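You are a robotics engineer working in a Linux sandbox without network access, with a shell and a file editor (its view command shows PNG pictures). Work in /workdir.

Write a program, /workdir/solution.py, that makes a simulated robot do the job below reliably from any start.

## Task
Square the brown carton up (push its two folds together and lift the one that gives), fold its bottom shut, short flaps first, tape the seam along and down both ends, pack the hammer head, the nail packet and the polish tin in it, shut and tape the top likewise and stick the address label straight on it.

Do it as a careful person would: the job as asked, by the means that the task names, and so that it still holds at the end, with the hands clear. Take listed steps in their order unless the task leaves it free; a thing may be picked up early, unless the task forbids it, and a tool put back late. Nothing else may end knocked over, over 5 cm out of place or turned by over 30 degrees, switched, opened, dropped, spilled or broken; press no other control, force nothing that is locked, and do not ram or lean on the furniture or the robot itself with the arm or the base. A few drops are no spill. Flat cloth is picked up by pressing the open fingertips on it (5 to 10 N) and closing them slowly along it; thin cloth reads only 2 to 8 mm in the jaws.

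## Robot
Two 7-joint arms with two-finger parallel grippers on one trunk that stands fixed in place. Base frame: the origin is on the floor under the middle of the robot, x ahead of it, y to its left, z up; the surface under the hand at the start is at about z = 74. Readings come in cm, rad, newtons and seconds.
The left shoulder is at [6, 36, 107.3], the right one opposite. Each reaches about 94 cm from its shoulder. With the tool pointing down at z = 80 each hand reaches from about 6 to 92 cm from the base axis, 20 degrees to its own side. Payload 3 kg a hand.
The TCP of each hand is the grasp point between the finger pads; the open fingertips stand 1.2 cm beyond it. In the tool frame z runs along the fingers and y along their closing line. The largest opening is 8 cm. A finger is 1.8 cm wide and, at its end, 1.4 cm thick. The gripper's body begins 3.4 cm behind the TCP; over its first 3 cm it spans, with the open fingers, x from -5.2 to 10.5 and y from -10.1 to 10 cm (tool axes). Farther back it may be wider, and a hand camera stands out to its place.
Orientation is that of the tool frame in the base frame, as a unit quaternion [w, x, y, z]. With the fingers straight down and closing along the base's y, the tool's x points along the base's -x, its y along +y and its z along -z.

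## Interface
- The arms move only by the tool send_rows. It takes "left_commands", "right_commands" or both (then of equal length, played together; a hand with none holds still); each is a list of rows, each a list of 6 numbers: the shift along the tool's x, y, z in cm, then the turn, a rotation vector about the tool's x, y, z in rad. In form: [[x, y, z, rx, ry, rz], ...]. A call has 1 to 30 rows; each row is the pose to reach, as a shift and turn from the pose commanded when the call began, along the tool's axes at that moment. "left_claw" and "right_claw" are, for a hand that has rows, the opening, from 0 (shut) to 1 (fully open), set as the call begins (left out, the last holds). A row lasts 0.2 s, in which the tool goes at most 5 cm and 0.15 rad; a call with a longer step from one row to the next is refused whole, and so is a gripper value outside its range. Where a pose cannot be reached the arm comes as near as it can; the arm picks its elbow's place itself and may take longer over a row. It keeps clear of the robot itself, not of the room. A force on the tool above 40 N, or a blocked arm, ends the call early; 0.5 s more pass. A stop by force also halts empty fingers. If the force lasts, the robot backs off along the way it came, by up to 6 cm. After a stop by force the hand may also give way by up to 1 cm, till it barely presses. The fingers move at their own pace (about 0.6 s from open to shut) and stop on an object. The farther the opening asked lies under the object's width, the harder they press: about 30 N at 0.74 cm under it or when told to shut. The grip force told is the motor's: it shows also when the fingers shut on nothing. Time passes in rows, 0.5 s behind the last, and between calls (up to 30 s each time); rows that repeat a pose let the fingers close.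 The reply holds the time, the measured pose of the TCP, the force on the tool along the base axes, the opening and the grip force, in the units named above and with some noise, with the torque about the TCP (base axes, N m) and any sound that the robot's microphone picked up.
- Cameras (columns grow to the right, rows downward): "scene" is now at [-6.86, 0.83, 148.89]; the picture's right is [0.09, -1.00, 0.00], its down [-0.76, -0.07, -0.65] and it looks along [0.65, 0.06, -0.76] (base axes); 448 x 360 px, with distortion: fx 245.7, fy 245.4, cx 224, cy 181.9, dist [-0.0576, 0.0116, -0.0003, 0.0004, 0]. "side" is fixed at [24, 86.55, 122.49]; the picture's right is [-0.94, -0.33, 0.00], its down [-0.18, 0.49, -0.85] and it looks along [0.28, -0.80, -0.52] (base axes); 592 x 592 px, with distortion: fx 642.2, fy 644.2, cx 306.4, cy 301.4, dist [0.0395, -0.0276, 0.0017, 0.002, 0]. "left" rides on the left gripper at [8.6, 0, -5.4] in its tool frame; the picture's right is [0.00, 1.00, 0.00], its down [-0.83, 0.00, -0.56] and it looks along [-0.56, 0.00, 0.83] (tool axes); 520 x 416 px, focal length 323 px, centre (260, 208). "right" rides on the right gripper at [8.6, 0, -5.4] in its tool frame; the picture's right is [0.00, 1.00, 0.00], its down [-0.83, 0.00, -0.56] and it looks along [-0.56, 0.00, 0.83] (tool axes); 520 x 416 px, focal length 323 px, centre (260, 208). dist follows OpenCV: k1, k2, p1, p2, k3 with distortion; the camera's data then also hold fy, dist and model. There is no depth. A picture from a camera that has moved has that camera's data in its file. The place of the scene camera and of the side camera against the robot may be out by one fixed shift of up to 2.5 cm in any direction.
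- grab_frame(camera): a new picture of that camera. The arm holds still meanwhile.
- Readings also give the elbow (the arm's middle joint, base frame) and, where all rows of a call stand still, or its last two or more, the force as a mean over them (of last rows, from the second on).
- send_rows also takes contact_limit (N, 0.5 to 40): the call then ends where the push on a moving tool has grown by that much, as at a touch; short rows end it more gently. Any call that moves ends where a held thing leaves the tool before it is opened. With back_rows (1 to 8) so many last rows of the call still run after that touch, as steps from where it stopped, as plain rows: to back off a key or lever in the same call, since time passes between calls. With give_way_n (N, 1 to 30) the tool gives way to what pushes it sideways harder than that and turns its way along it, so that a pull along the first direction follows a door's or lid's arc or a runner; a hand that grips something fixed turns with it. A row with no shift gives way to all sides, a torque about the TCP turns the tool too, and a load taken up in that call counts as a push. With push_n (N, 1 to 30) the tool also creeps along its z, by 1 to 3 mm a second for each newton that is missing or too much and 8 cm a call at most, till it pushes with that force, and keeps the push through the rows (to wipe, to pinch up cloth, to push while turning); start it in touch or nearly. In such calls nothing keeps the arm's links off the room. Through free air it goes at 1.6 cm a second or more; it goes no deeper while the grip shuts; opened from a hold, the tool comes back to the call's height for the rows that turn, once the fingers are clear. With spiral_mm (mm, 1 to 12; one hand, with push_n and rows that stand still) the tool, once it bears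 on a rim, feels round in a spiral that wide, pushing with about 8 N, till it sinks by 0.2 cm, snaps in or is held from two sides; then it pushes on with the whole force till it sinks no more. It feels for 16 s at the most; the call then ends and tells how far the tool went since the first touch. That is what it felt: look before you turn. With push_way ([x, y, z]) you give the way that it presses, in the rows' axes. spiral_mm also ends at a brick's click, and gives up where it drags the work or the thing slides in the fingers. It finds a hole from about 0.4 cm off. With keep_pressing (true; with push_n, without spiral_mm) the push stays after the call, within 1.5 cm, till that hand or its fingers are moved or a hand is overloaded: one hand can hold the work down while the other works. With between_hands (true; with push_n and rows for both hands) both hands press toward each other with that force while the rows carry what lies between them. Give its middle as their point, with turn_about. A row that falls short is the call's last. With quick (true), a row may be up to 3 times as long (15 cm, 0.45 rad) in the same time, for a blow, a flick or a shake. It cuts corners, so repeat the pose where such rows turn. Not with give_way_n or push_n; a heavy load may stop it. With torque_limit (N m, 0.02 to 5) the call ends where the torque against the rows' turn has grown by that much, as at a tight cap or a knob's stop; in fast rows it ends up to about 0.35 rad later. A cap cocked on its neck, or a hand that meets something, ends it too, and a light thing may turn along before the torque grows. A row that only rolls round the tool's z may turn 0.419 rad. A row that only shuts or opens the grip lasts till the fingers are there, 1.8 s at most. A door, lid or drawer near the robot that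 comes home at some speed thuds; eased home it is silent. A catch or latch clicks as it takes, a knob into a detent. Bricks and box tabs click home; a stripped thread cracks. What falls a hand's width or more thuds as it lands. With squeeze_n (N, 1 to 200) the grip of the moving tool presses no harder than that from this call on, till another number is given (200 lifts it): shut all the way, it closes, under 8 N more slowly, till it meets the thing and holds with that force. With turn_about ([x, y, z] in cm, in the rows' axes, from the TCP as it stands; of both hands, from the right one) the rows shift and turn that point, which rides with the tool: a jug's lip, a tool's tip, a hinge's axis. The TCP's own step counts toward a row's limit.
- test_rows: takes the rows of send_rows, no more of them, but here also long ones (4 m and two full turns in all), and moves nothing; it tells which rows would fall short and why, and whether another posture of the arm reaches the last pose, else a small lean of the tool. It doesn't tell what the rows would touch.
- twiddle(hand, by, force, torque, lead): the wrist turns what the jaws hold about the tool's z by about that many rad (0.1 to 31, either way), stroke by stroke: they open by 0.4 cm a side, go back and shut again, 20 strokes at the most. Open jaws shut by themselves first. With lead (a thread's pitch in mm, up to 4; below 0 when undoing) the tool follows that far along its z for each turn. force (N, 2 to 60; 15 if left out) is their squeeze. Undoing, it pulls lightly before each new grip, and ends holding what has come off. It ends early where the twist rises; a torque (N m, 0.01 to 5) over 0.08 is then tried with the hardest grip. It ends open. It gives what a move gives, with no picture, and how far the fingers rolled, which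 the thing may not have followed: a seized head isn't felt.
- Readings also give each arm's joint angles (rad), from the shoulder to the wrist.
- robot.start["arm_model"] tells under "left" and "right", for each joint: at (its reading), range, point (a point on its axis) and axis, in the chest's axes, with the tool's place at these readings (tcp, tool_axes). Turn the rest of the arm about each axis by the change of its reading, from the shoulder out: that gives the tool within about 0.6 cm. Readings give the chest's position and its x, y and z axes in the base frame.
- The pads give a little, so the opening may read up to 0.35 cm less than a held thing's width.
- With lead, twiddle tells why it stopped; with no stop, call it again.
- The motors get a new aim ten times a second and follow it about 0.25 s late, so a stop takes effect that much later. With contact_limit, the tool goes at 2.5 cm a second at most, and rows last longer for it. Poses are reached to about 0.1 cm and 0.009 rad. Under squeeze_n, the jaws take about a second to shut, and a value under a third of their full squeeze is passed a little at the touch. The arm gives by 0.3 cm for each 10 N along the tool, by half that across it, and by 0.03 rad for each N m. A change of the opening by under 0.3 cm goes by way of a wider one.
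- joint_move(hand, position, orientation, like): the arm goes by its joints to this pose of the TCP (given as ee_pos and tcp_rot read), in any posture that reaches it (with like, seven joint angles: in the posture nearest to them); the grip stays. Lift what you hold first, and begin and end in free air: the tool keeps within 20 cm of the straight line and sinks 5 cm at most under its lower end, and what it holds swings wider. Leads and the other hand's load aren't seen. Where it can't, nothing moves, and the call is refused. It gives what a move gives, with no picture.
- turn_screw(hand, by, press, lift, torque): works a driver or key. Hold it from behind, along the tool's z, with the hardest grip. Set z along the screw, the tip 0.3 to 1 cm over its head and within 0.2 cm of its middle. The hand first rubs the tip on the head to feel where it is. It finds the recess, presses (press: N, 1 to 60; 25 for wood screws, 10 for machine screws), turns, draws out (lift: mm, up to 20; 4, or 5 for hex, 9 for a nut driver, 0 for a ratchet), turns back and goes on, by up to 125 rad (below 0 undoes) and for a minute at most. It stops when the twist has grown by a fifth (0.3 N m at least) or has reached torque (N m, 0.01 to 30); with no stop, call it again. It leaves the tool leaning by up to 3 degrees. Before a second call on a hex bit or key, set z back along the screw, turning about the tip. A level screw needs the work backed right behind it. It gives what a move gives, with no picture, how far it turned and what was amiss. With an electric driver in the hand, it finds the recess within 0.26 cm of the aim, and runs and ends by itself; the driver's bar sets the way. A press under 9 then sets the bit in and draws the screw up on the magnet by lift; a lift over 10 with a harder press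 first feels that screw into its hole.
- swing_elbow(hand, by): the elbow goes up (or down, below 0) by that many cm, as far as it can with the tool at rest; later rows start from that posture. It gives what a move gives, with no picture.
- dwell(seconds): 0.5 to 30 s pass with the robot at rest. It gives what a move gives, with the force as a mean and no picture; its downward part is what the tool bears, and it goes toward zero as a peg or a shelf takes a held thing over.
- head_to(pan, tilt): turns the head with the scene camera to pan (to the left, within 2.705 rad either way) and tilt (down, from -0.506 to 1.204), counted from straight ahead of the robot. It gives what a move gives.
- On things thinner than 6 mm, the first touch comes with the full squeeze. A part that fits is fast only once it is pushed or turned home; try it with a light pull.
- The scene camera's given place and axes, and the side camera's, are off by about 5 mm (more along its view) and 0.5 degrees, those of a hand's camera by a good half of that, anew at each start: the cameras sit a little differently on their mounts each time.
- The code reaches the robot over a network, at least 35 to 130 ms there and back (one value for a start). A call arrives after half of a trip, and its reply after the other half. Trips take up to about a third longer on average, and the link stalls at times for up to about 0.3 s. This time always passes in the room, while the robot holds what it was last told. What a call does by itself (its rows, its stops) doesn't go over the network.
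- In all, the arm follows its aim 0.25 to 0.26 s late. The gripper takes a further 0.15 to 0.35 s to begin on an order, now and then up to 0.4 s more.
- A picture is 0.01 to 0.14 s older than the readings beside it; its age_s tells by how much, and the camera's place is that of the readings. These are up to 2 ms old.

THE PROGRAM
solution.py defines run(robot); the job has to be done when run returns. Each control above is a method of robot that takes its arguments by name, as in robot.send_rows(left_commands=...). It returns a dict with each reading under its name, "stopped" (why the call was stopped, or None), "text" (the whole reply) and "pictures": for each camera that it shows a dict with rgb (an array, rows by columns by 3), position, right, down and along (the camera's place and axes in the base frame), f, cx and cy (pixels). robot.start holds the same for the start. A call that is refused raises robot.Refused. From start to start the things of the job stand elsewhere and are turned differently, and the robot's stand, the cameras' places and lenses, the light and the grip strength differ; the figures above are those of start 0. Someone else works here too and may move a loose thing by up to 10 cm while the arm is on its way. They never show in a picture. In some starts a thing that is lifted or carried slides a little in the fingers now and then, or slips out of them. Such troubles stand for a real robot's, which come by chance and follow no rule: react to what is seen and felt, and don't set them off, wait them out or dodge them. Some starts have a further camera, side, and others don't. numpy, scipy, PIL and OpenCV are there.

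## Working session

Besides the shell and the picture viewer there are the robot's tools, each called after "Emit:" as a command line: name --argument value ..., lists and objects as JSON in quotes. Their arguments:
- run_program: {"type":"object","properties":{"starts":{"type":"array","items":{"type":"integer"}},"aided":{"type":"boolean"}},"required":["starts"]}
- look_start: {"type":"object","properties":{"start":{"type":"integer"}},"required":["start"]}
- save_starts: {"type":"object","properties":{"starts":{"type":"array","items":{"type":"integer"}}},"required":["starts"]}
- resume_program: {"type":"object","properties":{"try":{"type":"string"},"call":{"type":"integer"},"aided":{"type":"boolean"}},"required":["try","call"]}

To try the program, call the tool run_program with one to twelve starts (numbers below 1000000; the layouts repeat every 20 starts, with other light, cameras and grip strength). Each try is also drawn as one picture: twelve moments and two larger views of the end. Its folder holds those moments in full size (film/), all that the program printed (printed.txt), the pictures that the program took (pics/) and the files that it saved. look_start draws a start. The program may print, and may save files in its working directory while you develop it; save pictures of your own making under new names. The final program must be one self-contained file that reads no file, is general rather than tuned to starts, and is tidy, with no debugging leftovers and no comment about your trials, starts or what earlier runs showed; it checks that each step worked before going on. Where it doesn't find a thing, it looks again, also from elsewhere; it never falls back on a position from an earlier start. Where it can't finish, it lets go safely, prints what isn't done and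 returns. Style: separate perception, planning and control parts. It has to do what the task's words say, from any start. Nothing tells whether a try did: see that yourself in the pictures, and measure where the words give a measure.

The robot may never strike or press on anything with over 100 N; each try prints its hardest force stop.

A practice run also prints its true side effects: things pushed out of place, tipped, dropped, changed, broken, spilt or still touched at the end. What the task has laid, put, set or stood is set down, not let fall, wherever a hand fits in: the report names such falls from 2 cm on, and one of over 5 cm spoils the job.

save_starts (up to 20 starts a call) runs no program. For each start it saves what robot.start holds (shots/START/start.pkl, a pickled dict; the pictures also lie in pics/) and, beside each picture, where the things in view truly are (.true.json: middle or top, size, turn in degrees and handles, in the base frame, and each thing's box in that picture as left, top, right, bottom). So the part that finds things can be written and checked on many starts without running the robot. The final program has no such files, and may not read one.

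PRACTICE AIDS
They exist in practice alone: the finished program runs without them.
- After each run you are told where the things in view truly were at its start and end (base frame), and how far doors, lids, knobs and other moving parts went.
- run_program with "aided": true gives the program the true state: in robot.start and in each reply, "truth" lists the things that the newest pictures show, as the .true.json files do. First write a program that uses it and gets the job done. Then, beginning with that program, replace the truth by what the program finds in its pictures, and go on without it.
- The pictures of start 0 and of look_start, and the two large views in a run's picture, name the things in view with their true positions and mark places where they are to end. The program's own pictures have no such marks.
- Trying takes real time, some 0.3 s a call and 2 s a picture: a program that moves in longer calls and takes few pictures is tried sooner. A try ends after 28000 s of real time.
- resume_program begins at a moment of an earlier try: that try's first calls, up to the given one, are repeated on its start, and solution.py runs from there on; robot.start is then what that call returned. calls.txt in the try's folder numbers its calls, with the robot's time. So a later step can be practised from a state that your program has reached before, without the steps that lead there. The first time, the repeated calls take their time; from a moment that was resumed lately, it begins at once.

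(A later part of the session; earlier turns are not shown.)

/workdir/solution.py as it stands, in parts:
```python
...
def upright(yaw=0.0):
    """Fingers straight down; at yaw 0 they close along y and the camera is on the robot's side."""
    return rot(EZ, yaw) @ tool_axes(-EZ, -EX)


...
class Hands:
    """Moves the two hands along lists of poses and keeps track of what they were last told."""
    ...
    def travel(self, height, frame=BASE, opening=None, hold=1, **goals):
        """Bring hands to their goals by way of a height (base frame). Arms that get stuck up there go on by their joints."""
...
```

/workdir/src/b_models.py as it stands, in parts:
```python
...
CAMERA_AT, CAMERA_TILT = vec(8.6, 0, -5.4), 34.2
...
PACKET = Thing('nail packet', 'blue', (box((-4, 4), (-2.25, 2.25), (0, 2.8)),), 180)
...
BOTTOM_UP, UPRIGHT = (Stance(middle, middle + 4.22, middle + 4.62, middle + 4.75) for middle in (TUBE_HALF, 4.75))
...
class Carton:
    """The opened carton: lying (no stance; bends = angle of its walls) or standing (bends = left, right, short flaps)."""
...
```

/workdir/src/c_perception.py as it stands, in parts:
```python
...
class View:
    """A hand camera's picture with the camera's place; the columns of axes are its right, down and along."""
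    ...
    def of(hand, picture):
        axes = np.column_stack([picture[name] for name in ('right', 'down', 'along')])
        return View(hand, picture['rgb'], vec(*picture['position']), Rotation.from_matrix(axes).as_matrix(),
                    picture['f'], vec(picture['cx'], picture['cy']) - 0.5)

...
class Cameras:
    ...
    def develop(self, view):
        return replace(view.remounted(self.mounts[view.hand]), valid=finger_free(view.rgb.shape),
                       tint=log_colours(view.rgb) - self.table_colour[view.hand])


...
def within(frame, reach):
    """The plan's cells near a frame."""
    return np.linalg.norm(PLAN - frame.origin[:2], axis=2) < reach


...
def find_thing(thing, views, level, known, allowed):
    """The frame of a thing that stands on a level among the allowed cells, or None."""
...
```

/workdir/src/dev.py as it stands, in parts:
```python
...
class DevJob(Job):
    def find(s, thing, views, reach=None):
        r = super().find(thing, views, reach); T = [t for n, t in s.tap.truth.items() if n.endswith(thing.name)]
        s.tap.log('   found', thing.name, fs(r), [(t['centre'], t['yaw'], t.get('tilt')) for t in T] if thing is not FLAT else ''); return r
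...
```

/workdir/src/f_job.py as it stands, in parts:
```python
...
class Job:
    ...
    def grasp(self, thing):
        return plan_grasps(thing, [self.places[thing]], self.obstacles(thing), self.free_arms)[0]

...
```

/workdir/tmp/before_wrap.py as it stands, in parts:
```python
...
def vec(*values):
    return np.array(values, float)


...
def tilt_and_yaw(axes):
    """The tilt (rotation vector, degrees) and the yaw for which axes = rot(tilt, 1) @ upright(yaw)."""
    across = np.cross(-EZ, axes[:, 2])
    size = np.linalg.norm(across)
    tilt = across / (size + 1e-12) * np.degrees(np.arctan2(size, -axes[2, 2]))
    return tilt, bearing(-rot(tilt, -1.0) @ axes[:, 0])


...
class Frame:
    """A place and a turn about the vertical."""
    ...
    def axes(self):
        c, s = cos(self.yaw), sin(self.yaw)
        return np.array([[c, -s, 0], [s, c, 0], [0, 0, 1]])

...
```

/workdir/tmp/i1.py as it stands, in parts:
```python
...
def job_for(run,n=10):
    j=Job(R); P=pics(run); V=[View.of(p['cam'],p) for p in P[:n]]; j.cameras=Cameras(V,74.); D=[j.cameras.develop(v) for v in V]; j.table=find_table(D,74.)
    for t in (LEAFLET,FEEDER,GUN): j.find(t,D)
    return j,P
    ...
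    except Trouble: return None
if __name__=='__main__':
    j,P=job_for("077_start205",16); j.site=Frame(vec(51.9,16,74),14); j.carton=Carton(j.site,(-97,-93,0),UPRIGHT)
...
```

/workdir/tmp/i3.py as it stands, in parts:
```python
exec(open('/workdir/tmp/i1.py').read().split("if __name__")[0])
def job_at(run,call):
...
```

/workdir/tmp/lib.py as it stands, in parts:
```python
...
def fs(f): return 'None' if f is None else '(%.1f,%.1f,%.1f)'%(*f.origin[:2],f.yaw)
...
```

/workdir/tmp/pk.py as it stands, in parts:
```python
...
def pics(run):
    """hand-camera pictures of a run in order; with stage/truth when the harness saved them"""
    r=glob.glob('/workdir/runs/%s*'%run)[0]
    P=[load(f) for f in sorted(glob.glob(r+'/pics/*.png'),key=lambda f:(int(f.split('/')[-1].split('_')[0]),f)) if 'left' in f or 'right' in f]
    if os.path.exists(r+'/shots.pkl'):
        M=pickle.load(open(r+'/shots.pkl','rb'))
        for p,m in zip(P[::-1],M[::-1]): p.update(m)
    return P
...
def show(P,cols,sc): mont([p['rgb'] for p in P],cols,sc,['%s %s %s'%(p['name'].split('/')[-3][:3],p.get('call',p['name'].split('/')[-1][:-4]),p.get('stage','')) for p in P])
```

View /workdir/tmp/m.png

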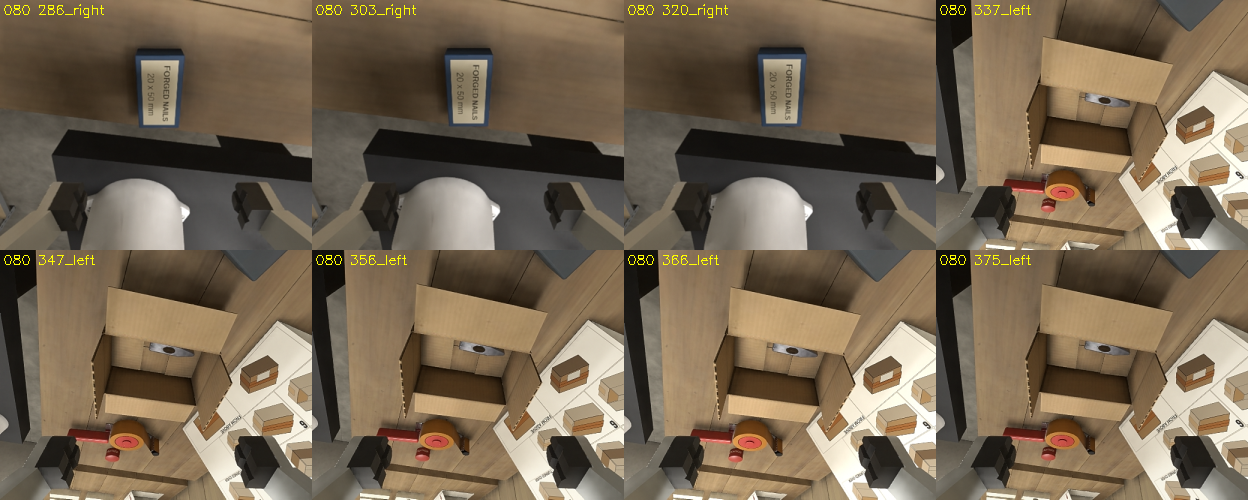

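```bash
cd /workdir && cat tmp/lib.py; sed -n 1,260p src/c_perception.py
```

```text
import sys,time,pickle,glob,os; sys.path.insert(0,'/workdir/tmp')
from pk import *
from truth import truth
exec(''.join(open(f).read() for f in sorted(glob.glob('/workdir/src/[a-f]_*.py'))))
np.set_printoptions(precision=2,suppress=True,linewidth=200)
def prep(P,n=8):
    V=[View.of(p['cam'],p) for p in P]; C=Cameras(V[:n],74.0); return [C.develop(v) for v in V]
def draw(v,parts,im=None,col=(0,255,0)):
    im=v.rgb.copy() if im is None else im
    c,_=cv2.findContours(silhouette(v,parts),cv2.RETR_LIST,cv2.CHAIN_APPROX_NONE); cv2.drawContours(im,c,-1,col,1); return im
def fs(f): return 'None' if f is None else '(%.1f,%.1f,%.1f)'%(*f.origin[:2],f.yaw)
_d=open('/workdir/src/dev.py').read(); exec(_d[_d.index('THINGS ='):_d.index('def fs')]); exec(_d[_d.index('def unpack_state'):_d.index('class DevHands')])
class _J: pass
def state_of(p):
    j=_J(); unpack_state(j,p['state']); return j
def views_of(run,*calls):
    P=[p for p in pics(run) if p.get('call') in calls]; j=state_of(P[0]); return j,[j.cameras.develop(View.of(p['cam'],p)) for p in P],P


# ======================================================================================================
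# Perception
# ======================================================================================================

@dataclass(frozen=True)
class View:
    """A hand camera's picture with the camera's place; the columns of axes are its right, down and along."""
    hand: str
    rgb: np.ndarray
    position: np.ndarray
    axes: np.ndarray
    focal: float
    centre: np.ndarray
    tint: np.ndarray = None     # log of red/green, green/blue and brightness, each against the table's
    valid: np.ndarray = None    # pixels that the fingers do not hide

    @staticmethod
    def of(hand, picture):
        axes = np.column_stack([picture[name] for name in ('right', 'down', 'along')])
        return View(hand, picture['rgb'], vec(*picture['position']), Rotation.from_matrix(axes).as_matrix(),
                    picture['f'], vec(picture['cx'], picture['cy']) - 0.5)

    def remounted(self, mount):
        """The view with its camera shifted (cm) and turned (degrees) in its own axes."""
        return replace(self, position=self.position + self.axes @ mount[:3], axes=self.axes @ rot(mount[3:], 1.0))

    def project(self, points):
        local = (points - self.position) @ self.axes
        return self.centre + self.focal * local[..., :2] / np.maximum(local[..., 2:], 1.0)

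    def rays(self, pixels):
        return unit(np.column_stack([(pixels - self.centre) / self.focal, np.ones(len(pixels))]) @ self.axes.T)

    def sample(self, image, points):
        """Values of an image where points (rows by columns by 3) are seen; zero outside the picture."""
        pixels = self.project(points).astype(np.float32)
        return cv2.remap(image.astype(np.float32), pixels[..., 0], pixels[..., 1], cv2.INTER_LINEAR)


def finger_free(shape):
    """Mask of the pixels that the open fingers leave free."""
    rows, columns = np.indices(shape[:2]) / vec(*shape[:2])[:, None, None]
    return ((rows < 0.66) | (np.abs(columns - 0.5) < 0.19)).astype(np.float32)


def calibrate_mounts(views, table):
    """Shift and turn of each hand's camera on its mount, such that features seen twice line up."""
    sift = cv2.SIFT_create(nfeatures=1500, contrastThreshold=0.012)
    features = [sift.detectAndCompute(cv2.cvtColor(view.rgb, cv2.COLOR_RGB2GRAY), finger_free(view.rgb.shape).astype(np.uint8))
                for view in views]
    pairs = []
    for (i, (points_i, marks_i)), (j, (points_j, marks_j)) in itertools.combinations(enumerate(features), 2):
        if min(len(points_i), len(points_j)) < 2:
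            continue
        matches = [m for m, second in cv2.BFMatcher().knnMatch(marks_i, marks_j, k=2) if m.distance < 0.8 * second.distance]
        if matches:
            pairs.append((i, j, np.array([points_i[m.queryIdx].pt for m in matches]) - 0.25,
                          np.array([points_j[m.trainIdx].pt for m in matches]) - 0.25))

    def misses(mounts):
        """For each match, by how much its two rays miss each other and at what height."""
        moved = [view.remounted(mounts[:6] if view.hand == 'left' else mounts[6:]) for view in views]
        gaps, heights = [], []
        for i, j, pixels_i, pixels_j in pairs:
            first, second, offset = moved[i].rays(pixels_i), moved[j].rays(pixels_j), moved[j].position - moved[i].position
            normal = np.cross(first, second)
            size = np.linalg.norm(normal, axis=1) + 1e-9
            gaps.append(normal @ offset / size)
            heights.append(moved[i].position[2] + first[:, 2] * np.sum(np.cross(offset, second) * normal, axis=1) / size ** 2)
        return np.concatenate(gaps), np.concatenate(heights) - table

    mounts = np.zeros(12)
    if pairs:
        gaps, heights = misses(mounts)
        good = (np.abs(gaps) < 1.5) & (heights > -2.5) & (heights < 30)
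        for scale in (0.3, 0.1, 0.05):
            mounts = optimize.least_squares(lambda m: np.r_[misses(m)[0][good], 0.15 * m], mounts, loss='cauchy', f_scale=scale).x
    return {'left': mounts[:6], 'right': mounts[6:]}


def log_colours(rgb):
    red, green, blue = np.log(cv2.GaussianBlur(rgb.astype(np.float32), (0, 0), 1.0) + 6).transpose(2, 0, 1)
    return np.dstack([red - green, green - blue, (red + green + blue) / 3])


def table_colour(views, table):
    """Log colour of the bare table: of the brown that one camera's views show there, the part that is less yellow than card."""
    ahead = np.dstack([*np.meshgrid(np.arange(45.0, 65), np.arange(-50.0, 60)), np.full((110, 20), table)])
    colours = np.vstack([view.sample(log_colours(view.rgb), ahead)[view.sample(finger_free(view.rgb.shape), ahead) > 0.99]
                         for view in views])
    brown = colours[np.abs(colours[:, 0] - np.median(colours[:, 0])) < 0.07]
    return np.median(brown[np.abs(brown[:, 1] - np.percentile(brown[:, 1], 20)) < 0.04], axis=0)


class Cameras:
    """Knows how the hand cameras sit on their mounts and how the table looks to each."""

    def __init__(self, views, table):
        self.mounts = calibrate_mounts(views, table)
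        self.table_colour = {hand: table_colour([view for view in views if view.hand == hand], table) for hand in SIDE}

    def develop(self, view):
        return replace(view.remounted(self.mounts[view.hand]), valid=finger_free(view.rgb.shape),
                       tint=log_colours(view.rgb) - self.table_colour[view.hand])


def ramp(values, against, certain):
    """Evidence that goes from -1 at one value to 1 at the other."""
    return np.clip(2 * (values - against) / (certain - against) - 1, -1, 1)


def evidence(view, colour):
    """How much each pixel speaks for a colour, from -1 to 1."""
    redness, yellowness, lightness = view.tint.transpose(2, 0, 1)
    warmth = redness + yellowness
    grey = ramp(warmth, -0.06, -0.25)
    if colour == 'blue':
        values = np.minimum(grey, cv2.dilate(ramp(warmth, -0.56, -0.72), np.ones((61, 61))))
    elif colour == 'white':
        values = cv2.morphologyEx(np.minimum(grey, ramp(lightness, 0.0, 0.5)), cv2.MORPH_CLOSE, np.ones((9, 9)))
    else:
        values = {'grey': grey, 'wood': np.minimum(-grey, ramp(lightness, -1.2, -0.8)),
                  'red': ramp(redness - yellowness, 0.15, 0.45), 'card': ramp(yellowness, 0.015, 0.08),
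                  'any': ramp(np.hypot(redness, yellowness), 0.06, 0.18)}[colour]
    return cv2.GaussianBlur(values.astype(np.float32), (0, 0), 1.2)


def fill_parts(shape, outlines):
    """Mask of the convex hulls of some sets of pixels."""
    mask = np.zeros(shape, np.uint8)
    for pixels in outlines:
        cv2.fillConvexPoly(mask, cv2.convexHull(np.rint(16 * np.clip(pixels, -2000, 2500)).astype(np.int32)), 1, shift=4)
    return mask


def silhouette(view, parts):
    return fill_parts(view.rgb.shape[:2], [view.project(part) for part in parts])


CELL = 0.5
PLAN = np.dstack(np.meshgrid(np.arange(10, 115, CELL), np.arange(-70, 85, CELL)))


def within(frame, reach):
    """The plan's cells near a frame."""
    return np.linalg.norm(PLAN - frame.origin[:2], axis=2) < reach


def on_table(table):
    """The plan's cells well inside the table's outline."""
    return cv2.erode(fill_parts(PLAN.shape[:2], [(table[:, 0] - PLAN[0, 0]) / CELL]), np.ones((9, 9))) > 0


def climb(score, guess, steps):
    """The parameters, from a guess on, at which a score is highest."""
    simplex = guess + np.vstack([np.zeros(len(guess)), np.diag(steps)])
    return optimize.minimize(lambda p: -score(p), guess, method='Nelder-Mead',
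                             options={'initial_simplex': simplex, 'xatol': 0.02, 'fatol': np.inf, 'maxfev': 50 * len(guess)}).x


class Search:
    """Looks for a shape of one colour in some views. Known parts are disregarded; screens may hide the shape or lie behind it."""

    def __init__(self, views, colour, known=(), screens=()):
        self.views, self.weights, self.maps = views, [], []
        for view in views:
            values = evidence(view, colour)
            ignored = silhouette(view, known) | silhouette(view, screens) & (values < 0)
            self.weights.append(view.valid * (1 - cv2.dilate(ignored, np.ones((5, 5)))))
            self.maps.append(values * self.weights[-1])

    def at(self, points):
        """The evidence at points (rows by columns by 3); zero where no view shows them."""
        total = sum(view.sample(values, points) for view, values in zip(self.views, self.maps))
        return total / (0.3 + sum(view.sample(weight, points) for view, weight in zip(self.views, self.weights)))

    def plan(self, height):
        return self.at(np.dstack([PLAN, np.full(PLAN.shape[:2], height)])).astype(np.float32)

    def spots(self, parts, height, yaws, allowed):
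        """For each yaw, the allowed (x, y, yaw) at which the parts' footprint stands out most at a height, and by how much."""
        plan = self.plan(height)
        reach = int(np.linalg.norm(np.vstack(parts)[:, :2], axis=1).max() / CELL) + 5
        for yaw in yaws:
            outlines = [(part @ rot(EZ, yaw).T)[:, :2] / CELL + reach for part in parts]
            inside = fill_parts((2 * reach + 1,) * 2, outlines).astype(np.float32)
            around = cv2.dilate(inside, np.ones((9, 9))) - inside
            response = np.where(allowed, cv2.filter2D(plan, -1, inside / inside.sum() - around / around.sum()), -9)
            yield vec(*PLAN[np.unravel_index(response.argmax(), response.shape)], yaw), response.max()

    def score(self, parts):
        return sum(np.vdot(silhouette(view, parts), values) for view, values in zip(self.views, self.maps))

    def fit(self, model, guess, steps):
        """The parameters, from a guess on, at which a model's silhouette covers the most evidence."""
        for share in (1.0, 0.4, 0.15):
            guess = climb(lambda p: self.score(model(p)), guess, share * vec(*steps))
        return guess

    def contrast(self, parts):
        """Mean evidence inside the silhouette less that around it: near 2 for a perfect match."""
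        sums = np.zeros((2, 2))
        for view, values, weight in zip(self.views, self.maps, self.weights):
            inside = silhouette(view, parts)
            for k, mask in enumerate((inside, cv2.dilate(inside, np.ones((21, 21))) - inside)):
                sums[k] += np.vdot(mask, values), np.vdot(mask, weight)
        inside, around = sums[:, 0] / (sums[:, 1] + 100)
        return inside - around


BOX_EDGES = np.array([(k, k | bit) for k in range(8) for bit in (1, 2, 4) if not k & bit])


def edge_pieces(boxes):
    """The first and the second ends of short pieces of some boxes' edges."""
    ends, shares = np.array(boxes)[:, BOX_EDGES].reshape(-1, 1, 2, 3), np.linspace(0.04, 0.96, 11)[:, None]
    points = ends[:, :, 0] + shares * (ends[:, :, 1] - ends[:, :, 0])
    return np.stack([points[:, :-1], points[:, 1:]]).reshape(2, -1, 3)


def hidden(points, eye, boxes):
    """Which points some boxes hide from an eye."""
    covered = np.zeros(len(points), bool)
    for corners in boxes:
        inverse = np.linalg.inv(corners[[4, 2, 1]] - corners[0])
        crossings = (vec(0.01, 0.99)[:, None, None] - (eye - corners[0]) @ inverse) / ((points - eye) @ inverse + 1e-9)
        covered |= crossings.min(axis=0).max(axis=1) < np.minimum(crossings.max(axis=0).min(axis=1), 1)
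    return covered


class Edges:
    """Tells how well the edges of some boxes, near a first place, lie on steps of brightness in views blurred by some pixels."""

    def __init__(self, views, boxes, known, blur):
        middles = edge_pieces(boxes).mean(axis=0)
        self.views = views
        self.slopes = [17 * np.hypot(blur, 1) * np.dstack(np.gradient(cv2.GaussianBlur(view.tint @ (0, -1, 1), (0, 0), blur)))
                       for view in views]
        self.seen = [(view.sample(view.valid, middles[None])[0] > 0.99) & ~hidden(middles, view.position, [*boxes, *known])
                     for view in views]

    def score(self, boxes):
        """The share of the visible edges' length that shows."""
        pieces, shown, total = edge_pieces(boxes), 0, 1
        for view, slopes, seen in zip(self.views, self.slopes, self.seen):
            if seen.any():
                runs = np.subtract(*view.project(pieces[:, seen]))
                slope = view.sample(slopes, pieces[:, seen].mean(axis=0)[None])[0]
                lengths = np.linalg.norm(runs, axis=1) + 1e-6
                shown += lengths @ np.tanh(np.abs((slope * runs) @ (1, -1)) / lengths)
                total += lengths.sum()
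        return shown / total


GOOD_CONTRAST, GOOD_CARTON = 0.95, 0.65


def level_frame(parameters, level):
```

```bash
cd /workdir && sed -n 1,198p src/b_models.py | sed -n '1,75p;128,198p'
```

```text
# ======================================================================================================
# Models: a part is the corners of a convex solid, in a frame that stands on the table under its thing
# ======================================================================================================

TABLE_HEIGHT = 74.0
SHOULDER = {hand: vec(6, 36 * side, 107.3) for hand, side in SIDE.items()}
CAMERA_AT, CAMERA_TILT = vec(8.6, 0, -5.4), 34.2


def box(xs, ys, zs):
    return np.array(list(itertools.product(xs, ys, zs)), float)


def prism(outline, zs):
    return np.array([(x, y, z) for x, y in outline for z in zs], float)


def cylinder(x, y, radius, zs):
    return prism([(x + radius * cos(a), y + radius * sin(a)) for a in range(0, 360, 15)], zs)


PEDESTALS = [cylinder(*shoulder[:2], 14, (TABLE_HEIGHT, shoulder[2] + 15)) for shoulder in SHOULDER.values()]


def hand_boxes(opening):
    """Fingers, body, motor, camera and wrist, in the tool frame."""
    inner = opening / 2
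    fingers = [box((-TIP_HALF, TIP_HALF), (side * inner, side * (inner + thickness)), zs)
               for side in (1, -1) for thickness, zs in ((FINGER, (-1, TIP_REACH)), (2.9, (-3.4, -1)))]
    return fingers + [box((-2.7, 2.7), (-10.2, 10.2), (-10, -3.4)), box((-5.2, -2.7), (-1.7, 1.7), (-7.8, -4.2)),
                      box((4.0, 11.2), (-2.2, 2.2), (-8, -4.7)), box((-4.2, 4.2), (-4.2, 4.2), (-20, -10.5))]


def hand_parts(pose, opening):
    return [pose[0] + part @ pose[1].T for part in hand_boxes(opening)]


class Arm:
    """Foretells the joints of an arm, which follow the tool with the least turning, for many cases at once."""

    EASY = vec(0.0, -0.3, 0.0, 2.3, 0.0, 1.05, -0.7)
    LEVER = 30.0            # cm that a radian of the tool's turn counts for
    STRETCHED = 0.8         # rad of the elbow, below which the arm is too straight to be guided well
    WRIST_RADIUS = 6.0

    def __init__(self, model, chest):
        self.rest, self.range = vec(*model['at']), np.array(model['range'])
        self.range[3, 0] = self.STRETCHED
        self.points, self.axes = np.array(model['point']) + chest, unit(model['axis'])
        self.tool = vec(*model['tcp']) + chest, np.array(model['tool_axes']).T

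    def rehearse(self, frames, way):
        """For a way given in each of some frames: the least room (rad) that the joints keep, and the wrist's places."""
        origins, turns = np.array([frame.origin for frame in frames]), np.array([frame.axes for frame in frames])
        heading = bearing((origins + turns @ way[0][0] - self.points[0]).T)
        yaw = tilt_and_yaw(way[0][1])[1] + np.array([frame.yaw for frame in frames])
        joints = np.tile(self.EASY, (len(frames), 1))
        joints[:, [0, 6]] = np.radians([heading, heading - yaw]).T * self.axes[0, 2]
        joints[:, 6] = self.EASY[6] + wrap(joints[:, 6] - self.EASY[6], 2 * np.pi)
        room, wrists = np.full(len(frames), np.inf), []
        for position, axes in filled_in(way, 4.0, 0.15):
            joints, wrist, arrived = self._follow(joints, origins + turns @ position, turns @ axes, 8 if wrists else 30)
            free = np.minimum(joints - self.range[:, 0], self.range[:, 1] - joints).min(axis=1)
            room = np.minimum(room, np.where(arrived, free, -1.0))
            wrists.append(wrist)
        return room, np.array(wrists)

    def _follow(self, joints, positions, axes, steps):
        """The joints and the wrist after some steps toward poses, and whether the tool is there."""
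        joints, wrist, away = joints.copy(), np.zeros((len(joints), 3)), np.ones(len(joints), bool)
        while steps and away.any():
            position, turn, jacobian, wrist[away] = self._chain(joints[away])
            twist = Rotation.from_matrix(axes[away] @ turn.transpose(0, 2, 1)).as_rotvec()


FLIPPED, ON_TAPE, ON_ROLLER = tumbled_gun(180, 3.5), tumbled_gun(-90, 21), tumbled_gun(90, 7)
FALLEN, FLAT_POSTURES = (FLIPPED, ON_TAPE, ON_ROLLER), (GUN, FLIPPED)
FEEDER = Thing('label feeder', 'grey', (box((-5.3, 5.7), (-5.9, 5.9), (0, 7.4)),), 90, (box((-8.4, -5), (-3.2, 3.2), (6.8, 7.5)),))
LABEL = Thing('address label', 'white', (box((-4.55, 4.55), (-2.9, 2.9), (0, 0.01)),), 180)
LEAFLET = Thing('leaflet', 'white',
                (np.array([(x, y, z) for x, z in ((0, 0.5), (16, 28.5), (20, 0)) for y in (-20.6, 20.6)]),), 360)
ITEMS = (HAMMER, PACKET, TIN)

FEEDER_TOP, LABEL_ON_FEEDER = 7.5, -3.75
GUN_HANDLE = 2.2
# The hand leans back until its camera lies on the handle, since the gun would sag that far in a weak grip.
GUN_GRIP = vec(-4.0, -1.7, 2.15), rot(EY, -13.5) @ upright()
FLIPPED_GRIP = vec(-16.6, 2.65, 2.0), upright()
ROLLER, ROLLER_RADIUS = vec(14.15, -5.05, 2.9), 1.2

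# The carton. Flat or lying, its frame has x along the folds, the bottom toward -x and the short upper panel toward +y.
# Standing, x runs along the seam. A flap's angle is 0 in line with its wall and 90 when shut.
LENGTH, WIDTH, FLAP, CARD = 20.0, 14.0, 7.0, 0.35
END, FLANK = LENGTH / 2 + CARD, WIDTH / 2 + CARD
TUBE_HALF, FLAT_HALF = 11.6, (LENGTH + WIDTH) / 2
FLAT = Thing('brown carton', 'card', (box((-TUBE_HALF, TUBE_HALF), (-3, FLAT_HALF), (0, 0.35)),
                                      box((-TUBE_HALF, TUBE_HALF), (-FLAT_HALF, 3), (0.9, 1.25)),
                                      box((-11.2, 11.2), (-FLAT_HALF, FLAT_HALF), (0.2, 0.9))), 180)


OPEN, SPREAD, AJAR, SHUT = (0, 0, 0), (-95, -95, 0), (50, 50, 88), (90, 90, 90)
LYING_STATES = ((4,), (30,), (60,), (84,))


@dataclass(frozen=True)
class Stance:
    """Heights on the standing carton."""
    middle: float
    short_hinge: float
    long_hinge: float
    top: float


BOTTOM_UP, UPRIGHT = (Stance(middle, middle + 4.22, middle + 4.62, middle + 4.75) for middle in (TUBE_HALF, 4.75))


def flap_axes(outward, angle):
    """Direction from a flap's hinge to its edge, and the normal of its outer face."""
    return EZ * cos(angle) - outward * sin(angle), outward * cos(angle) + EZ * sin(angle)


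@dataclass(frozen=True, eq=False)
class Carton:
    """The opened carton: lying (no stance; bends = angle of its walls) or standing (bends = left, right, short flaps)."""
    frame: Frame
    bends: tuple
    stance: Stance = None

    @property
    def bulk(self):
        """Lying, the carton counts as one solid; standing, as its walls and the flaps on top of them."""
        if self.stance is None:
            run, rise = WIDTH * cos(self.bends[0]) / 2, WIDTH * sin(self.bends[0]) + 0.7
            return self.frame.place([np.vstack([box((-11.4, 11.4), (shift - 10.25, shift + 10.25), (z,))
                                                for shift, z in ((run, 0), (-run, rise))])])
        boards = []
        for outward, apart, span, hinge, bend in (
                *[(side * EY, WIDTH, LENGTH, self.stance.long_hinge, bend) for side, bend in zip((1, -1), self.bends)],
                *[(side * EX, LENGTH, WIDTH - CARD, self.stance.short_hinge, self.bends[2]) for side in (1, -1)]):
            for angle, reach, extra in ((0, -hinge, CARD), (bend, FLAP, 0)):
                along, normal = flap_axes(outward, angle)
                corners = box((0, reach), (0, CARD), (-span / 2 - extra, span / 2 + extra))
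                boards.append(corners @ np.array([along, normal, np.cross(EZ, outward)]) + outward * apart / 2 + EZ * hinge)
        return self.frame.place(boards)
```

```bash
cd /workdir && sed -n 260,310p src/c_perception.py; cat > tmp/j1.py <<'E'
exec(open('/workdir/tmp/i1.py').read().split("if __name__")[0])
j,P=job_for('080_start235',10); print(j.table[:,0].tolist()); print({t.name:fs(f) for t,f in j.places.items()})
j.site=Frame(vec(48.3,8.6,74),9); j.carton=Carton(j.site,(-96,-94,0),UPRIGHT)
print([p['name'].split('/')[-1][:-4] for p in P[:40]])
for n in ('250_right','270_right','286_right','303_right','320_right'):
    p=[p for p in P if n in p['name']][0]; v=j.cameras.develop(View.of(p['cam'],p)); j.places[PACKET]=Frame(vec(28.9,35.8,74),8)
    tcp=v.position-(v.axes@np.array([[0,1,0],[-.83,0,-.56],[-.56,0,.83]]))@CAMERA_AT
    print(n,tcp,fs(j.find(PACKET,[v],14)), 'free', fs(find_thing(PACKET,[v],74.,(),within(Frame(vec(28.9,35.8,74)),14))))
j.places[PACKET]=Frame(vec(28.9,35.8,74),8); g=j.grasp(PACKET); print(g[0],g[1][0],tilt_and_yaw(g[1][1]))
E
python tmp/j1.py
```

```text
def level_frame(parameters, level):
    return Frame(vec(*parameters[:2], level), wrap(parameters[2]))


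def find_thing(thing, views, level, known, allowed):
    """The frame of a thing that stands on a level among the allowed cells, or None."""
    def model(parameters):
        return level_frame(parameters, level).place(thing.parts)

    def promise(parameters, response):
        return search.score(model(parameters)) * max(search.contrast(model(parameters)), 0.01) * max(response, 0.01)

    search = Search(views, thing.colour, known)
    height, yaws = (0, range(-30, 31, 10)) if thing is LEAFLET else (thing.size[2], range(0, thing.period, 8))
    guess, _ = max(search.spots(thing.parts, level + height, yaws, allowed), key=lambda spot: promise(*spot))
    found = search.fit(model, guess, (1, 1, 5))
    frame = level_frame(found, level)
    return frame if search.contrast(model(found)) > GOOD_CONTRAST and np.any(allowed & within(frame, CELL)) else None


def find_table(views, level):
    """Outline (x, y) of the part of the table that the views show."""
    wood = cv2.morphologyEx((Search(views, 'wood').plan(level) > 0.4).astype(np.uint8), cv2.MORPH_OPEN, np.ones((7, 7)))
    _, patches, stats, _ = cv2.connectedComponentsWithStats(wood)
    largest = (patches == 1 + stats[1:, cv2.CC_STAT_AREA].argmax()).astype(np.uint8)
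    without_overhangs = cv2.morphologyEx(largest, cv2.MORPH_OPEN, np.ones((41, 1)))
    return cv2.convexHull(PLAN[without_overhangs > 0].astype(np.float32))


def find_feeder(views, level, known, allowed):
    """The feeder's frame, with x along its label and away from the label's free end, or None."""
    body = find_thing(FEEDER, views, level, known, allowed)
    label = body and find_thing(LABEL, views, level + FEEDER_TOP, (), within(body, 6))
    if not label:
        return None
    yaw = label.yaw if label.to_local(body.origin)[0] > 0 else wrap(label.yaw + 180)
    return Frame(label.origin, yaw).moved((-LABEL_ON_FEEDER, 0, -FEEDER_TOP))


def find_dropped_gun(postures, views, level, known, known_red, table):
    """In which of some postures the gun lies, and its frame, or None. Its red handle tells where, and its outline how."""
    views = [replace(view, valid=view.valid * silhouette(view, [prism(table[:, 0], (level, level + 3))])) for view in views]
    red, outline = Search(views, 'red', known_red, known), Search(views, 'any', known)

    def score(posture, parameters):
        parts = level_frame(parameters, level).place(posture.bulk)
        return red.score(parts[:1]) + outline.score(parts)

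    def fit(posture, handle):
        guess = vec(*handle.to_base(-posture.parts[0].mean(axis=0))[:2], handle.yaw)
        return posture, climb(lambda p: score(posture, p), guess, (1, 1, 5))
[[88.5, -44.0], [87.5, 63.5], [23.5, 63.5], [23.0, 7.5], [23.0, -15.0], [23.5, -56.5], [81.0, -67.5], [84.0, -67.5], [87.0, -65.5], [88.5, -64.0]]
{'leaflet': '(67.8,2.1,-1.0)', 'label feeder': '(51.2,35.9,-17.0)', 'tape gun': '(47.3,-26.6,10.2)'}
['000_left', '000_right', '002_left', '003_right', '005_left', '006_right', '009_left', '010_right', '012_left', '013_right', '017_right', '029_right', '034_left', '046_left', '050_right', '061_right', '066_left', '067_right', '077_left', '078_right', '082_left', '083_right', '106_left', '107_right', '119_left', '120_right', '135_left', '136_right', '147_left', '148_right', '164_right', '166_right', '211_right', '215_left', '216_right', '219_left', '220_right', '223_left', '224_right', '237_left']
250_right [33.87 27.97 89.84] None free None
270_right [29.   35.93 89.61] None free None
286_right [28.78 36.17 89.35] None free (24.1,35.4,116.6)
303_right [28.82 35.91 89.67] None free (24.1,35.5,115.5)
320_right [28.75 36.04 89.51] None free (24.0,35.4,116.0)
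right [28.9 35.8 76.4] (array([ 0., -0.,  0.]), np.float64(-172.0))
```

```bash
cd /workdir && python -c "
exec(open('tmp/pk.py').read())
P=pics('080_start236'); N=[p['name'].split('/')[-1][:-4] for p in P]
k=[i for i,p in enumerate(P) if p['cam']=='left' and np.linalg.norm(p['position'][:2]-[36.5,31.6])<11 and p['position'][2]<98][-1]
Q=P[k-2:k+6]; print([(p['name'].split('/')[-1][:-4],np.round(p['position'],1).tolist()) for p in Q]); show(Q,4,0.62)
"
```

```text
Traceback (most recent call last):
  File "<string>", line 4, in <module>
    k=[i for i,p in enumerate(P) if p['cam']=='left' and np.linalg.norm(p['position'][:2]-[36.5,31.6])<11 and p['position'][2]<98][-1]
      ~~~~~~~~~~~~~~~~~~~~~~~~~~~~~~~~~~~~~~~~~~~~~~~~~~~~~~~~~~~~~~~~~~~~~~~~~~~~~~~~~~~~~~~~~~~~~~~~~~~~~~~~~~~~~~~~~~~~~~~~~~~~^^^^
IndexError: list index out of range
```

View /workdir/tmp/m.png

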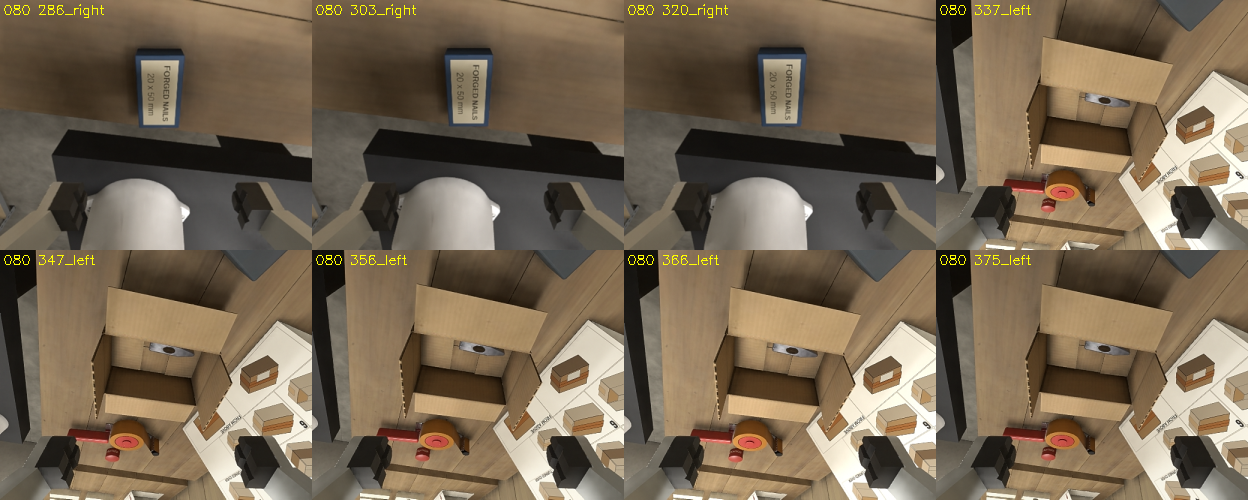

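```bash
cd /workdir && python -c "
exec(open('tmp/pk.py').read())
P=pics('080_start236'); C=[int(l.split()[0]) for l in open('runs/080_start236/calls.txt') if 'grab_frame' in l]
for p,c in zip(P[::-1],C[::-1]): p['call']=c
Q=[p for p in P if 264<=p.get('call',0)<=285]; print([(p['call'],p['cam'],np.round(p['position'],1).tolist()) for p in Q]); show(Q[:8],4,0.62)
"
```

```text
[(264, 'left', [37.9, 35.9, 111.2]), (265, 'right', [60.0, -12.0, 111.1]), (267, 'left', [27.9, 55.8, 95.0]), (276, 'left', [37.8, 36.2, 111.1]), (277, 'right', [60.0, -12.0, 111.0]), (280, 'left', [44.0, 11.2, 107.0]), (282, 'left', [28.3, 55.6, 95.0]), (284, 'left', [42.1, 31.9, 120.1]), (285, 'right', [41.7, -19.9, 120.1])]
```

View /workdir/tmp/m.png

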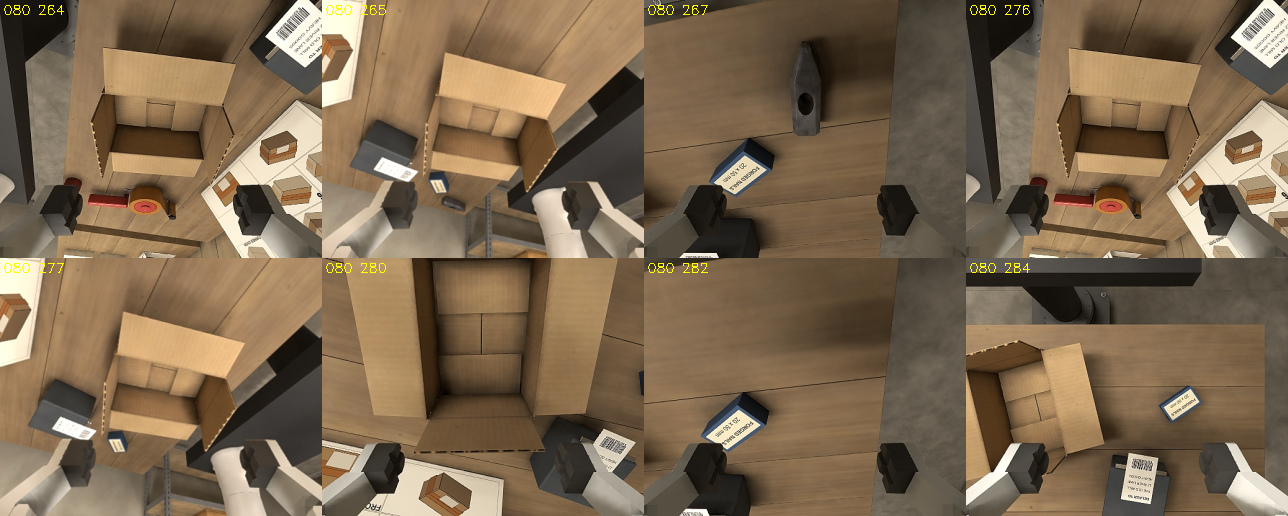

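```bash
cd /workdir && cat > tmp/probe.py <<'E'
src=open('/workdir/bak/solution_080.py').read().split('def run(robot):')[0]
open('/workdir/solution.py','w').write(src+'''
def run(robot):
    np.set_printoptions(precision=2, suppress=True)
    H = Hands(robot); o = H._order
    def order(c, **k):
        o(c, **k); r = H.reading
        print(c, [l[:260] for l in r['text'].split('\\n') if not l.startswith(('time_s', 'left_ft', 'right_ft', 'left_gr', 'right_gr', 'chest', 'head pan', 'stops so far', 'left_tcp', 'right_tcp'))])
    H._order = order
    print({k: robot.start[k] for k in ('left_ee_pos', 'left_joint angles', 'left_elbow', 'right_ee_pos', 'right_joint angles')})
    try: H.travel(74 + 16.3 + 9, opening=8, hold=3, right=(vec(28.9, 35.8, 89.4), upright(-172)))
    except Trouble as t: print('T', t)
    print(H.reading['text'][-600:])
''')
E
python tmp/probe.py
```

```text
(no output)
```

Emit:
resume_program --try "080_start235" --call 299

```text
start 235: the program ran to its end; ended at 855 s after 2 calls; force stops 0; side effects: none; picture: runs/081_start235/film.png
truly, at the start (base frame, cm): brown carton middle [52.2, 3.4, 74.2], turned -144.0 degrees; hammer head middle [34.8, 25.1, 75.5], turned -94.0 degrees; brown carton inside top [49.9, 6.6, 81.3], turned -144.0 degrees; nail packet middle [37.5, 38.0, 75.4], turned -172.0 degrees; polish tin middle [49.3, -43.0, 75.6], turned -146.0 degrees; address label middle [47.7, 37.0, 81.5], turned -107.0 degrees; label feeder middle [51.3, 35.8, 77.7], turned -107.0 degrees; leaflet middle [77.4, 2.3, 87.3], turned -91.0 degrees; brown carton left top flap middle [59.2, -1.1, 74.8], turned to 0.0 degrees (shut 90.0, open 0.0); brown carton front top flap middle [56.9, -3.2, 74.2], turned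 to 0.0 degrees (shut 90.0, open 0.0); red tape gun middle [47.4, -26.6, 76.9], turned 10.0 degrees; brown carton back top flap middle [45.6, -11.4, 75.1], turned to 0.0 degrees (shut 90.0, open 0.0); brown carton left bottom flap middle [50.1, 11.4, 74.8], turned to 0.0 degrees (shut 90.0, open 0.0); brown carton left wall middle [54.6, 5.1, 74.8], turned to 2.0 degrees (shut 90.0, open 0.0); brown carton front bottom flap middle [47.4, 10.0, 74.2], turned to 0.0 degrees (shut 90.0, open 0.0); brown carton back wall middle [40.8, -4.8, 75.1], turned to 178.0 degrees (shut 90.0, open 0.0)
truly, at the end (base frame, cm): brown carton middle [49.5, 1.5, 78.7], turned -171.0 degrees; hammer head middle [50.4, 11.2, 76.2], turned 8.0 degrees; brown carton inside top [48.4, 8.6, 74.8], turned -171.0 degrees; nail packet middle [28.9, 35.8, 75.4], turned -172.0 degrees; polish tin middle [49.3, -43.0, 75.6], turned -146.0 degrees; address label middle [47.7, 37.0, 81.5], turned -107.0 degrees; brown carton back top flap middle [46.1, 19.1, 82.9], turned to -95.8 degrees (shut 90.0, open 0.0); label feeder middle [51.3, 35.8, 77.7], turned -107.0 degrees; brown carton back wall middle [46.7, 15.6, 78.7], turned to 92.7 degrees (shut 90.0, open 0.0); brown carton right top flap middle [38.0, 6.9, 86.5], turned to -0.0 degrees (shut 90.0, open 0.0); brown carton right wall middle [38.0, 7.0, 78.7], turned to 87.3 degrees (shut 90.0, open 0.0); brown carton back bottom flap middle [47.2, 12.0, 74.2], turned to 90.2 degrees (shut 90.0, open 0.0); brown carton right bottom flap middle [41.5, 7.7, 74.8], turned to 93.5 degrees (shut 90.0, open 0.0); brown carton left top flap middle [58.1, 10.1, 86.5], turned to 0.0 degrees (shut 90.0, open 0.0); brown carton left bottom flap middle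 [54.6, 9.4, 74.6], turned to 89.9 degrees (shut 90.0, open 0.0); brown carton front bottom flap middle [49.0, 5.0, 74.2], turned to 90.2 degrees (shut 90.0, open 0.0)
truly, parts that move: brown carton left top flap turns from 90 (shut) to 0 (open) degrees: 0 at the start, 0 to 0 on the way, 0 at the end; brown carton front top flap turns from 90 (shut) to 0 (open) degrees: 0 at the start, -155.8 to 0.8 on the way, -94 at the end; brown carton back top flap turns from 90 (shut) to 0 (open) degrees: 0 at the start, -158.3 to 1.8 on the way, -95.8 at the end; brown carton left bottom flap turns from 90 (shut) to 0 (open) degrees: 0 at the start, 0 to 157.9 on the way, 89.9 at the end; brown carton left wall turns from 90 (shut) to 0 (open) degrees: 2 at the start, 2 to 135 on the way, 87.3 at the end; brown carton front bottom flap turns from 90 (shut) to 0 (open) degrees: 0 at the start, 0 to 90.5 on the way, 90.2 at the end; brown carton back wall turns from 90 (shut) to 0 (open) degrees: 178 at the start, 45 to 178 on the way, 92.7 at the end; brown carton back bottom flap turns from 90 (shut) to 0 (open) degrees: 0 at the start, -0.2 to 90.5 on the way, 90.2 at the end
{'left_ee_pos': [44.18, 68.07, 108.92], 'left_joint angles': [-0.606, -0.161, -0.089, 2.204, -0.017, 1.096, -0.684], 'left_elbow': [8.26, 38.04, 140.03], 'right_ee_pos': [56.6, -7.89, 106.77], 'right_joint angles': [-0.272, 0.134, 0.771, 1.958, 0.049, 1.089, -1.599]}
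send_rows ['left_ee_pos: [44.18, 68.04, 108.91]', 'left_joint angles: [-0.604, -0.161, -0.089, 2.206, -0.017, 1.094, -0.686]', 'left_elbow: [8.0, 38.37, 140.01]', 'right_ee_pos: [28.92, 35.89, 92.49]', 'right_joint angles: [0.586, 1.358, 1.422, 1.145, -1.321, 1.531, -1.569]', 'right_elbow: [27.52, -11.97, 112.88]', 'right hand out of reach, approached as far as the arm can: row 15 (row 15: the arm would meet the other arm; short by 3.2 cm and 0.0 rad)', "right joints allow a turn about the tool's z of: [0.0, -1.92]"]
send_rows ['left_ee_pos: [44.17, 68.05, 108.91]', 'left_joint angles: [-0.604, -0.161, -0.089, 2.206, -0.017, 1.094, -0.686]', 'left_elbow: [8.0, 38.37, 140.01]', 'right_ee_pos: [29.02, 35.81, 92.51]', 'right_joint angles: [0.583, 1.356, 1.424, 1.147, -1.319, 1.531, -1.569]', 'right_elbow: [27.37, -11.79, 112.76]', 'right hand out of reach, approached as far as the arm can: row 1 (row 1: the arm would meet the other arm; short by 3.1 cm and 0.0 rad)', "right joints allow a turn about the tool's z of: [0.0, -1.92]"]
T an arm fell short
1]
right_tcp_rot: [0.001, 0.998, 0.068, 0.003]
right_ft_force: [0.8, 0.8, -0.6]
right_ft_torque: [-0.03, 0.0, 0.03]
right_grip_width: 7.98
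right_grasp_force: 0.1
right_joint angles: [0.583, 1.356, 1.424, 1.147, -1.319, 1.531, -1.569]
right_elbow: [27.37, -11.79, 112.76]
right hand out of reach, approached as far as the arm can: row 1 (row 1: the arm would meet the other arm; short by 3.1 cm and 0.0 rad)
right joints allow a turn about the tool's z of: [0.0, -1.92]
chest position: [0.02, 0.01, 107.31]
chest axes: [[1.0, 0.0, 0.0], [0.0, 1.0, 0.0], [0.0, 0.0, 1.0]]
head pan, tilt: [0.021, 0.909]
```

```bash
cd /workdir && cp bak/solution_080.py solution.py && diff -rq src bak/src_078b; cat tmp/ed.py; sed -n 310,325p src/c_perception.py; grep -n "to_where\|inside_table(" src/*.py | cut -c1-170
```

```text
def sub(f,a,b):
    f='/workdir/src/'+{'a':'a_geometry','b':'b_models','c':'c_perception','d':'d_planning','e':'e_control','f':'f_job'}.get(f,f)+'.py'
    s=open(f).read(); assert s.count(a)==1,(f,a[:60],s.count(a)); open(f,'w').write(s.replace(a,b))
def between(f,a,z,b):
    """replace from the start of a up to (not including) z"""
    g='/workdir/src/'+{'a':'a_geometry','b':'b_models','c':'c_perception','d':'d_planning','e':'e_control','f':'f_job'}.get(f,f)+'.py'
    s=open(g).read(); assert s.count(a)==1,(f,a[:60],s.count(a)); i=s.index(a); k=s.index(z,i+len(a)) if z else len(s); open(g,'w').write(s[:i]+b+s[k:])
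        return posture, climb(lambda p: score(posture, p), guess, (1, 1, 5))

    spots = red.spots([GUN.parts[0] - GUN.parts[0].mean(axis=0)], level + 3, range(0, 180, 6), True)
    handle = level_frame(max(spots, key=lambda spot: spot[1])[0], level)
    fits = [fit(posture, handle.moved(turn=turn)) for posture in postures for turn in (0, 180)]
    posture, found = max(fits, key=lambda fitted: score(*fitted))
    frame = level_frame(found, level)
    return (posture, frame) if red.contrast(frame.place(posture.parts[:1])) > GOOD_CONTRAST else None


def find_flat(views, level, known, allowed, last=None):
    """The flat carton's frame, or None. Its last frame, or else the slots between its upper flaps, tell its ends apart."""
    frame = find_thing(FLAT, views, level, known, allowed)
    if frame is None:
        return None

src/d_planning.py:335:def inside_table(table, point):
src/d_planning.py:352:        support = min(inside_table(table, corner) for corner in frame.to_base(self.footprint))
src/d_planning.py:413:        return 0.05 + max(0, 6 - inside_table(table, frame.origin)) ** 2 + cramped
src/d_planning.py:478:    def to_where(self, table, good):
src/d_planning.py:485:                  if inside_table(table, self.place.origin + shift) > 5 and self._room(body, shift) > needed]
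src/d_planning.py:519:        return min(obstacles.clearance(frame.to_base(body)), inside_table(table, frame.origin) - 5)
src/d_planning.py:525:    return next(filter(None, (dragging.to_where(table, wish) for wish in wishes)), None)
src/d_planning.py:532:        if inside_table(table, place.to_base(11 * side * EY)) < 0 or obstacles.clearance(lying) < 1:
src/d_planning.py:545:        if inside_table(table, turned.origin) < 4 or obstacles.clearance(turned.to_base(cloud(posture.bulk))) < 0:
src/d_planning.py:566:              if inside_table(table, frame.origin) > 9 and inside_table(table, frame.to_base(ROLLER)) > 6
src/f_job.py:243:            plans = (dragging.to_where(self.table, lambda places: good(thing, places, spare, *ignored)) for spare in (0.9, 0.3))
```

```bash
cd /workdir && ls runs | grep -E "start(15|16|35|36|55|56|75|76|95|96|115|116|135|136|155|156|175|176|215|216)$" | tail -12; grep -h "found \(hammer\|nail\|polish\)" runs/078_start216/log.txt | head -12; grep -h "found \(hammer\|nail\|polish\)" runs/079_start215/log.txt | head -14
```

```text
055_start35
055_start36
057_start55
060_start95
060_start96
062_start95
067_start115
074_start155
076_start176
078_start215
078_start216
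079_start215
   found polish tin (31.2,-27.3,5.5) [([31.4, -27.2, 75.6], 16.0, 0)]
   found nail packet (46.3,44.1,124.3) [([46.2, 44.0, 75.4], -56.0, 0)]
   found hammer head (36.5,31.7,-178.7) [([36.5, 31.6, 75.5], -180.0, 0)]
   found hammer head (36.5,31.7,-179.6) [([36.5, 31.6, 75.5], -180.0, 0)]
   found hammer head None [([36.5, 32.3, 75.5], 178.0, 0)]
   found hammer head (36.8,32.3,178.3) [([36.5, 32.3, 75.5], 178.0, 0)]
   found hammer head (36.2,32.4,178.5) [([36.5, 32.3, 75.5], 178.0, 0)]
   found hammer head (33.9,36.6,177.9) [([34.2, 36.6, 75.5], 178.0, 0)]
   found hammer head (34.4,36.6,178.4) [([34.2, 36.6, 75.5], 178.0, 0)]
   found hammer head (43.5,31.0,-175.0) [([42.3, 31.4, 75.5], -172.0, 0)]
   found hammer head (42.6,31.1,-172.3) [([42.3, 31.4, 75.5], -172.0, 0)]
   found hammer head (33.3,36.6,-173.0) [([33.0, 36.8, 75.5], -173.0, 0)]
   found polish tin (49.4,-43.1,3.0) [([49.3, -43.0, 75.6], -146.0, 0)]
   found nail packet (37.4,38.1,8.6) [([37.5, 38.0, 75.4], -172.0, 0)]
   found hammer head (34.6,25.2,-93.1) [([34.8, 25.1, 75.5], -94.0, 0)]
   found nail packet (37.5,38.0,8.3) [([37.5, 38.0, 75.4], -172.0, 0)]
   found nail packet (28.9,35.7,8.5) [([28.9, 35.7, 75.4], -172.0, 0)]
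   found hammer head (34.9,25.2,-95.6) [([34.8, 25.1, 75.5], -94.0, 0)]
   found hammer head (34.3,28.1,-95.6) [([34.2, 28.0, 75.5], -94.0, 0)]
   found hammer head (34.2,27.5,-94.1) [([34.2, 28.0, 75.5], -94.0, 0)]
   found hammer head (37.5,27.0,-150.7) [([37.4, 27.3, 75.5], -150.0, 0)]
   found nail packet (29.0,35.7,8.4) [([28.9, 35.7, 75.4], -172.0, 0)]
   found nail packet (38.5,52.1,6.5) [([38.5, 52.0, 75.4], -173.0, 0)]
   found hammer head (37.5,27.5,-149.4) [([37.4, 27.3, 75.5], -150.0, 0)]
   found hammer head (34.1,33.4,-148.7) [([34.0, 33.2, 75.5], -149.0, 0)]
   found hammer head (34.1,33.3,-149.2) [([34.0, 33.2, 75.5], -149.0, 0)]
```

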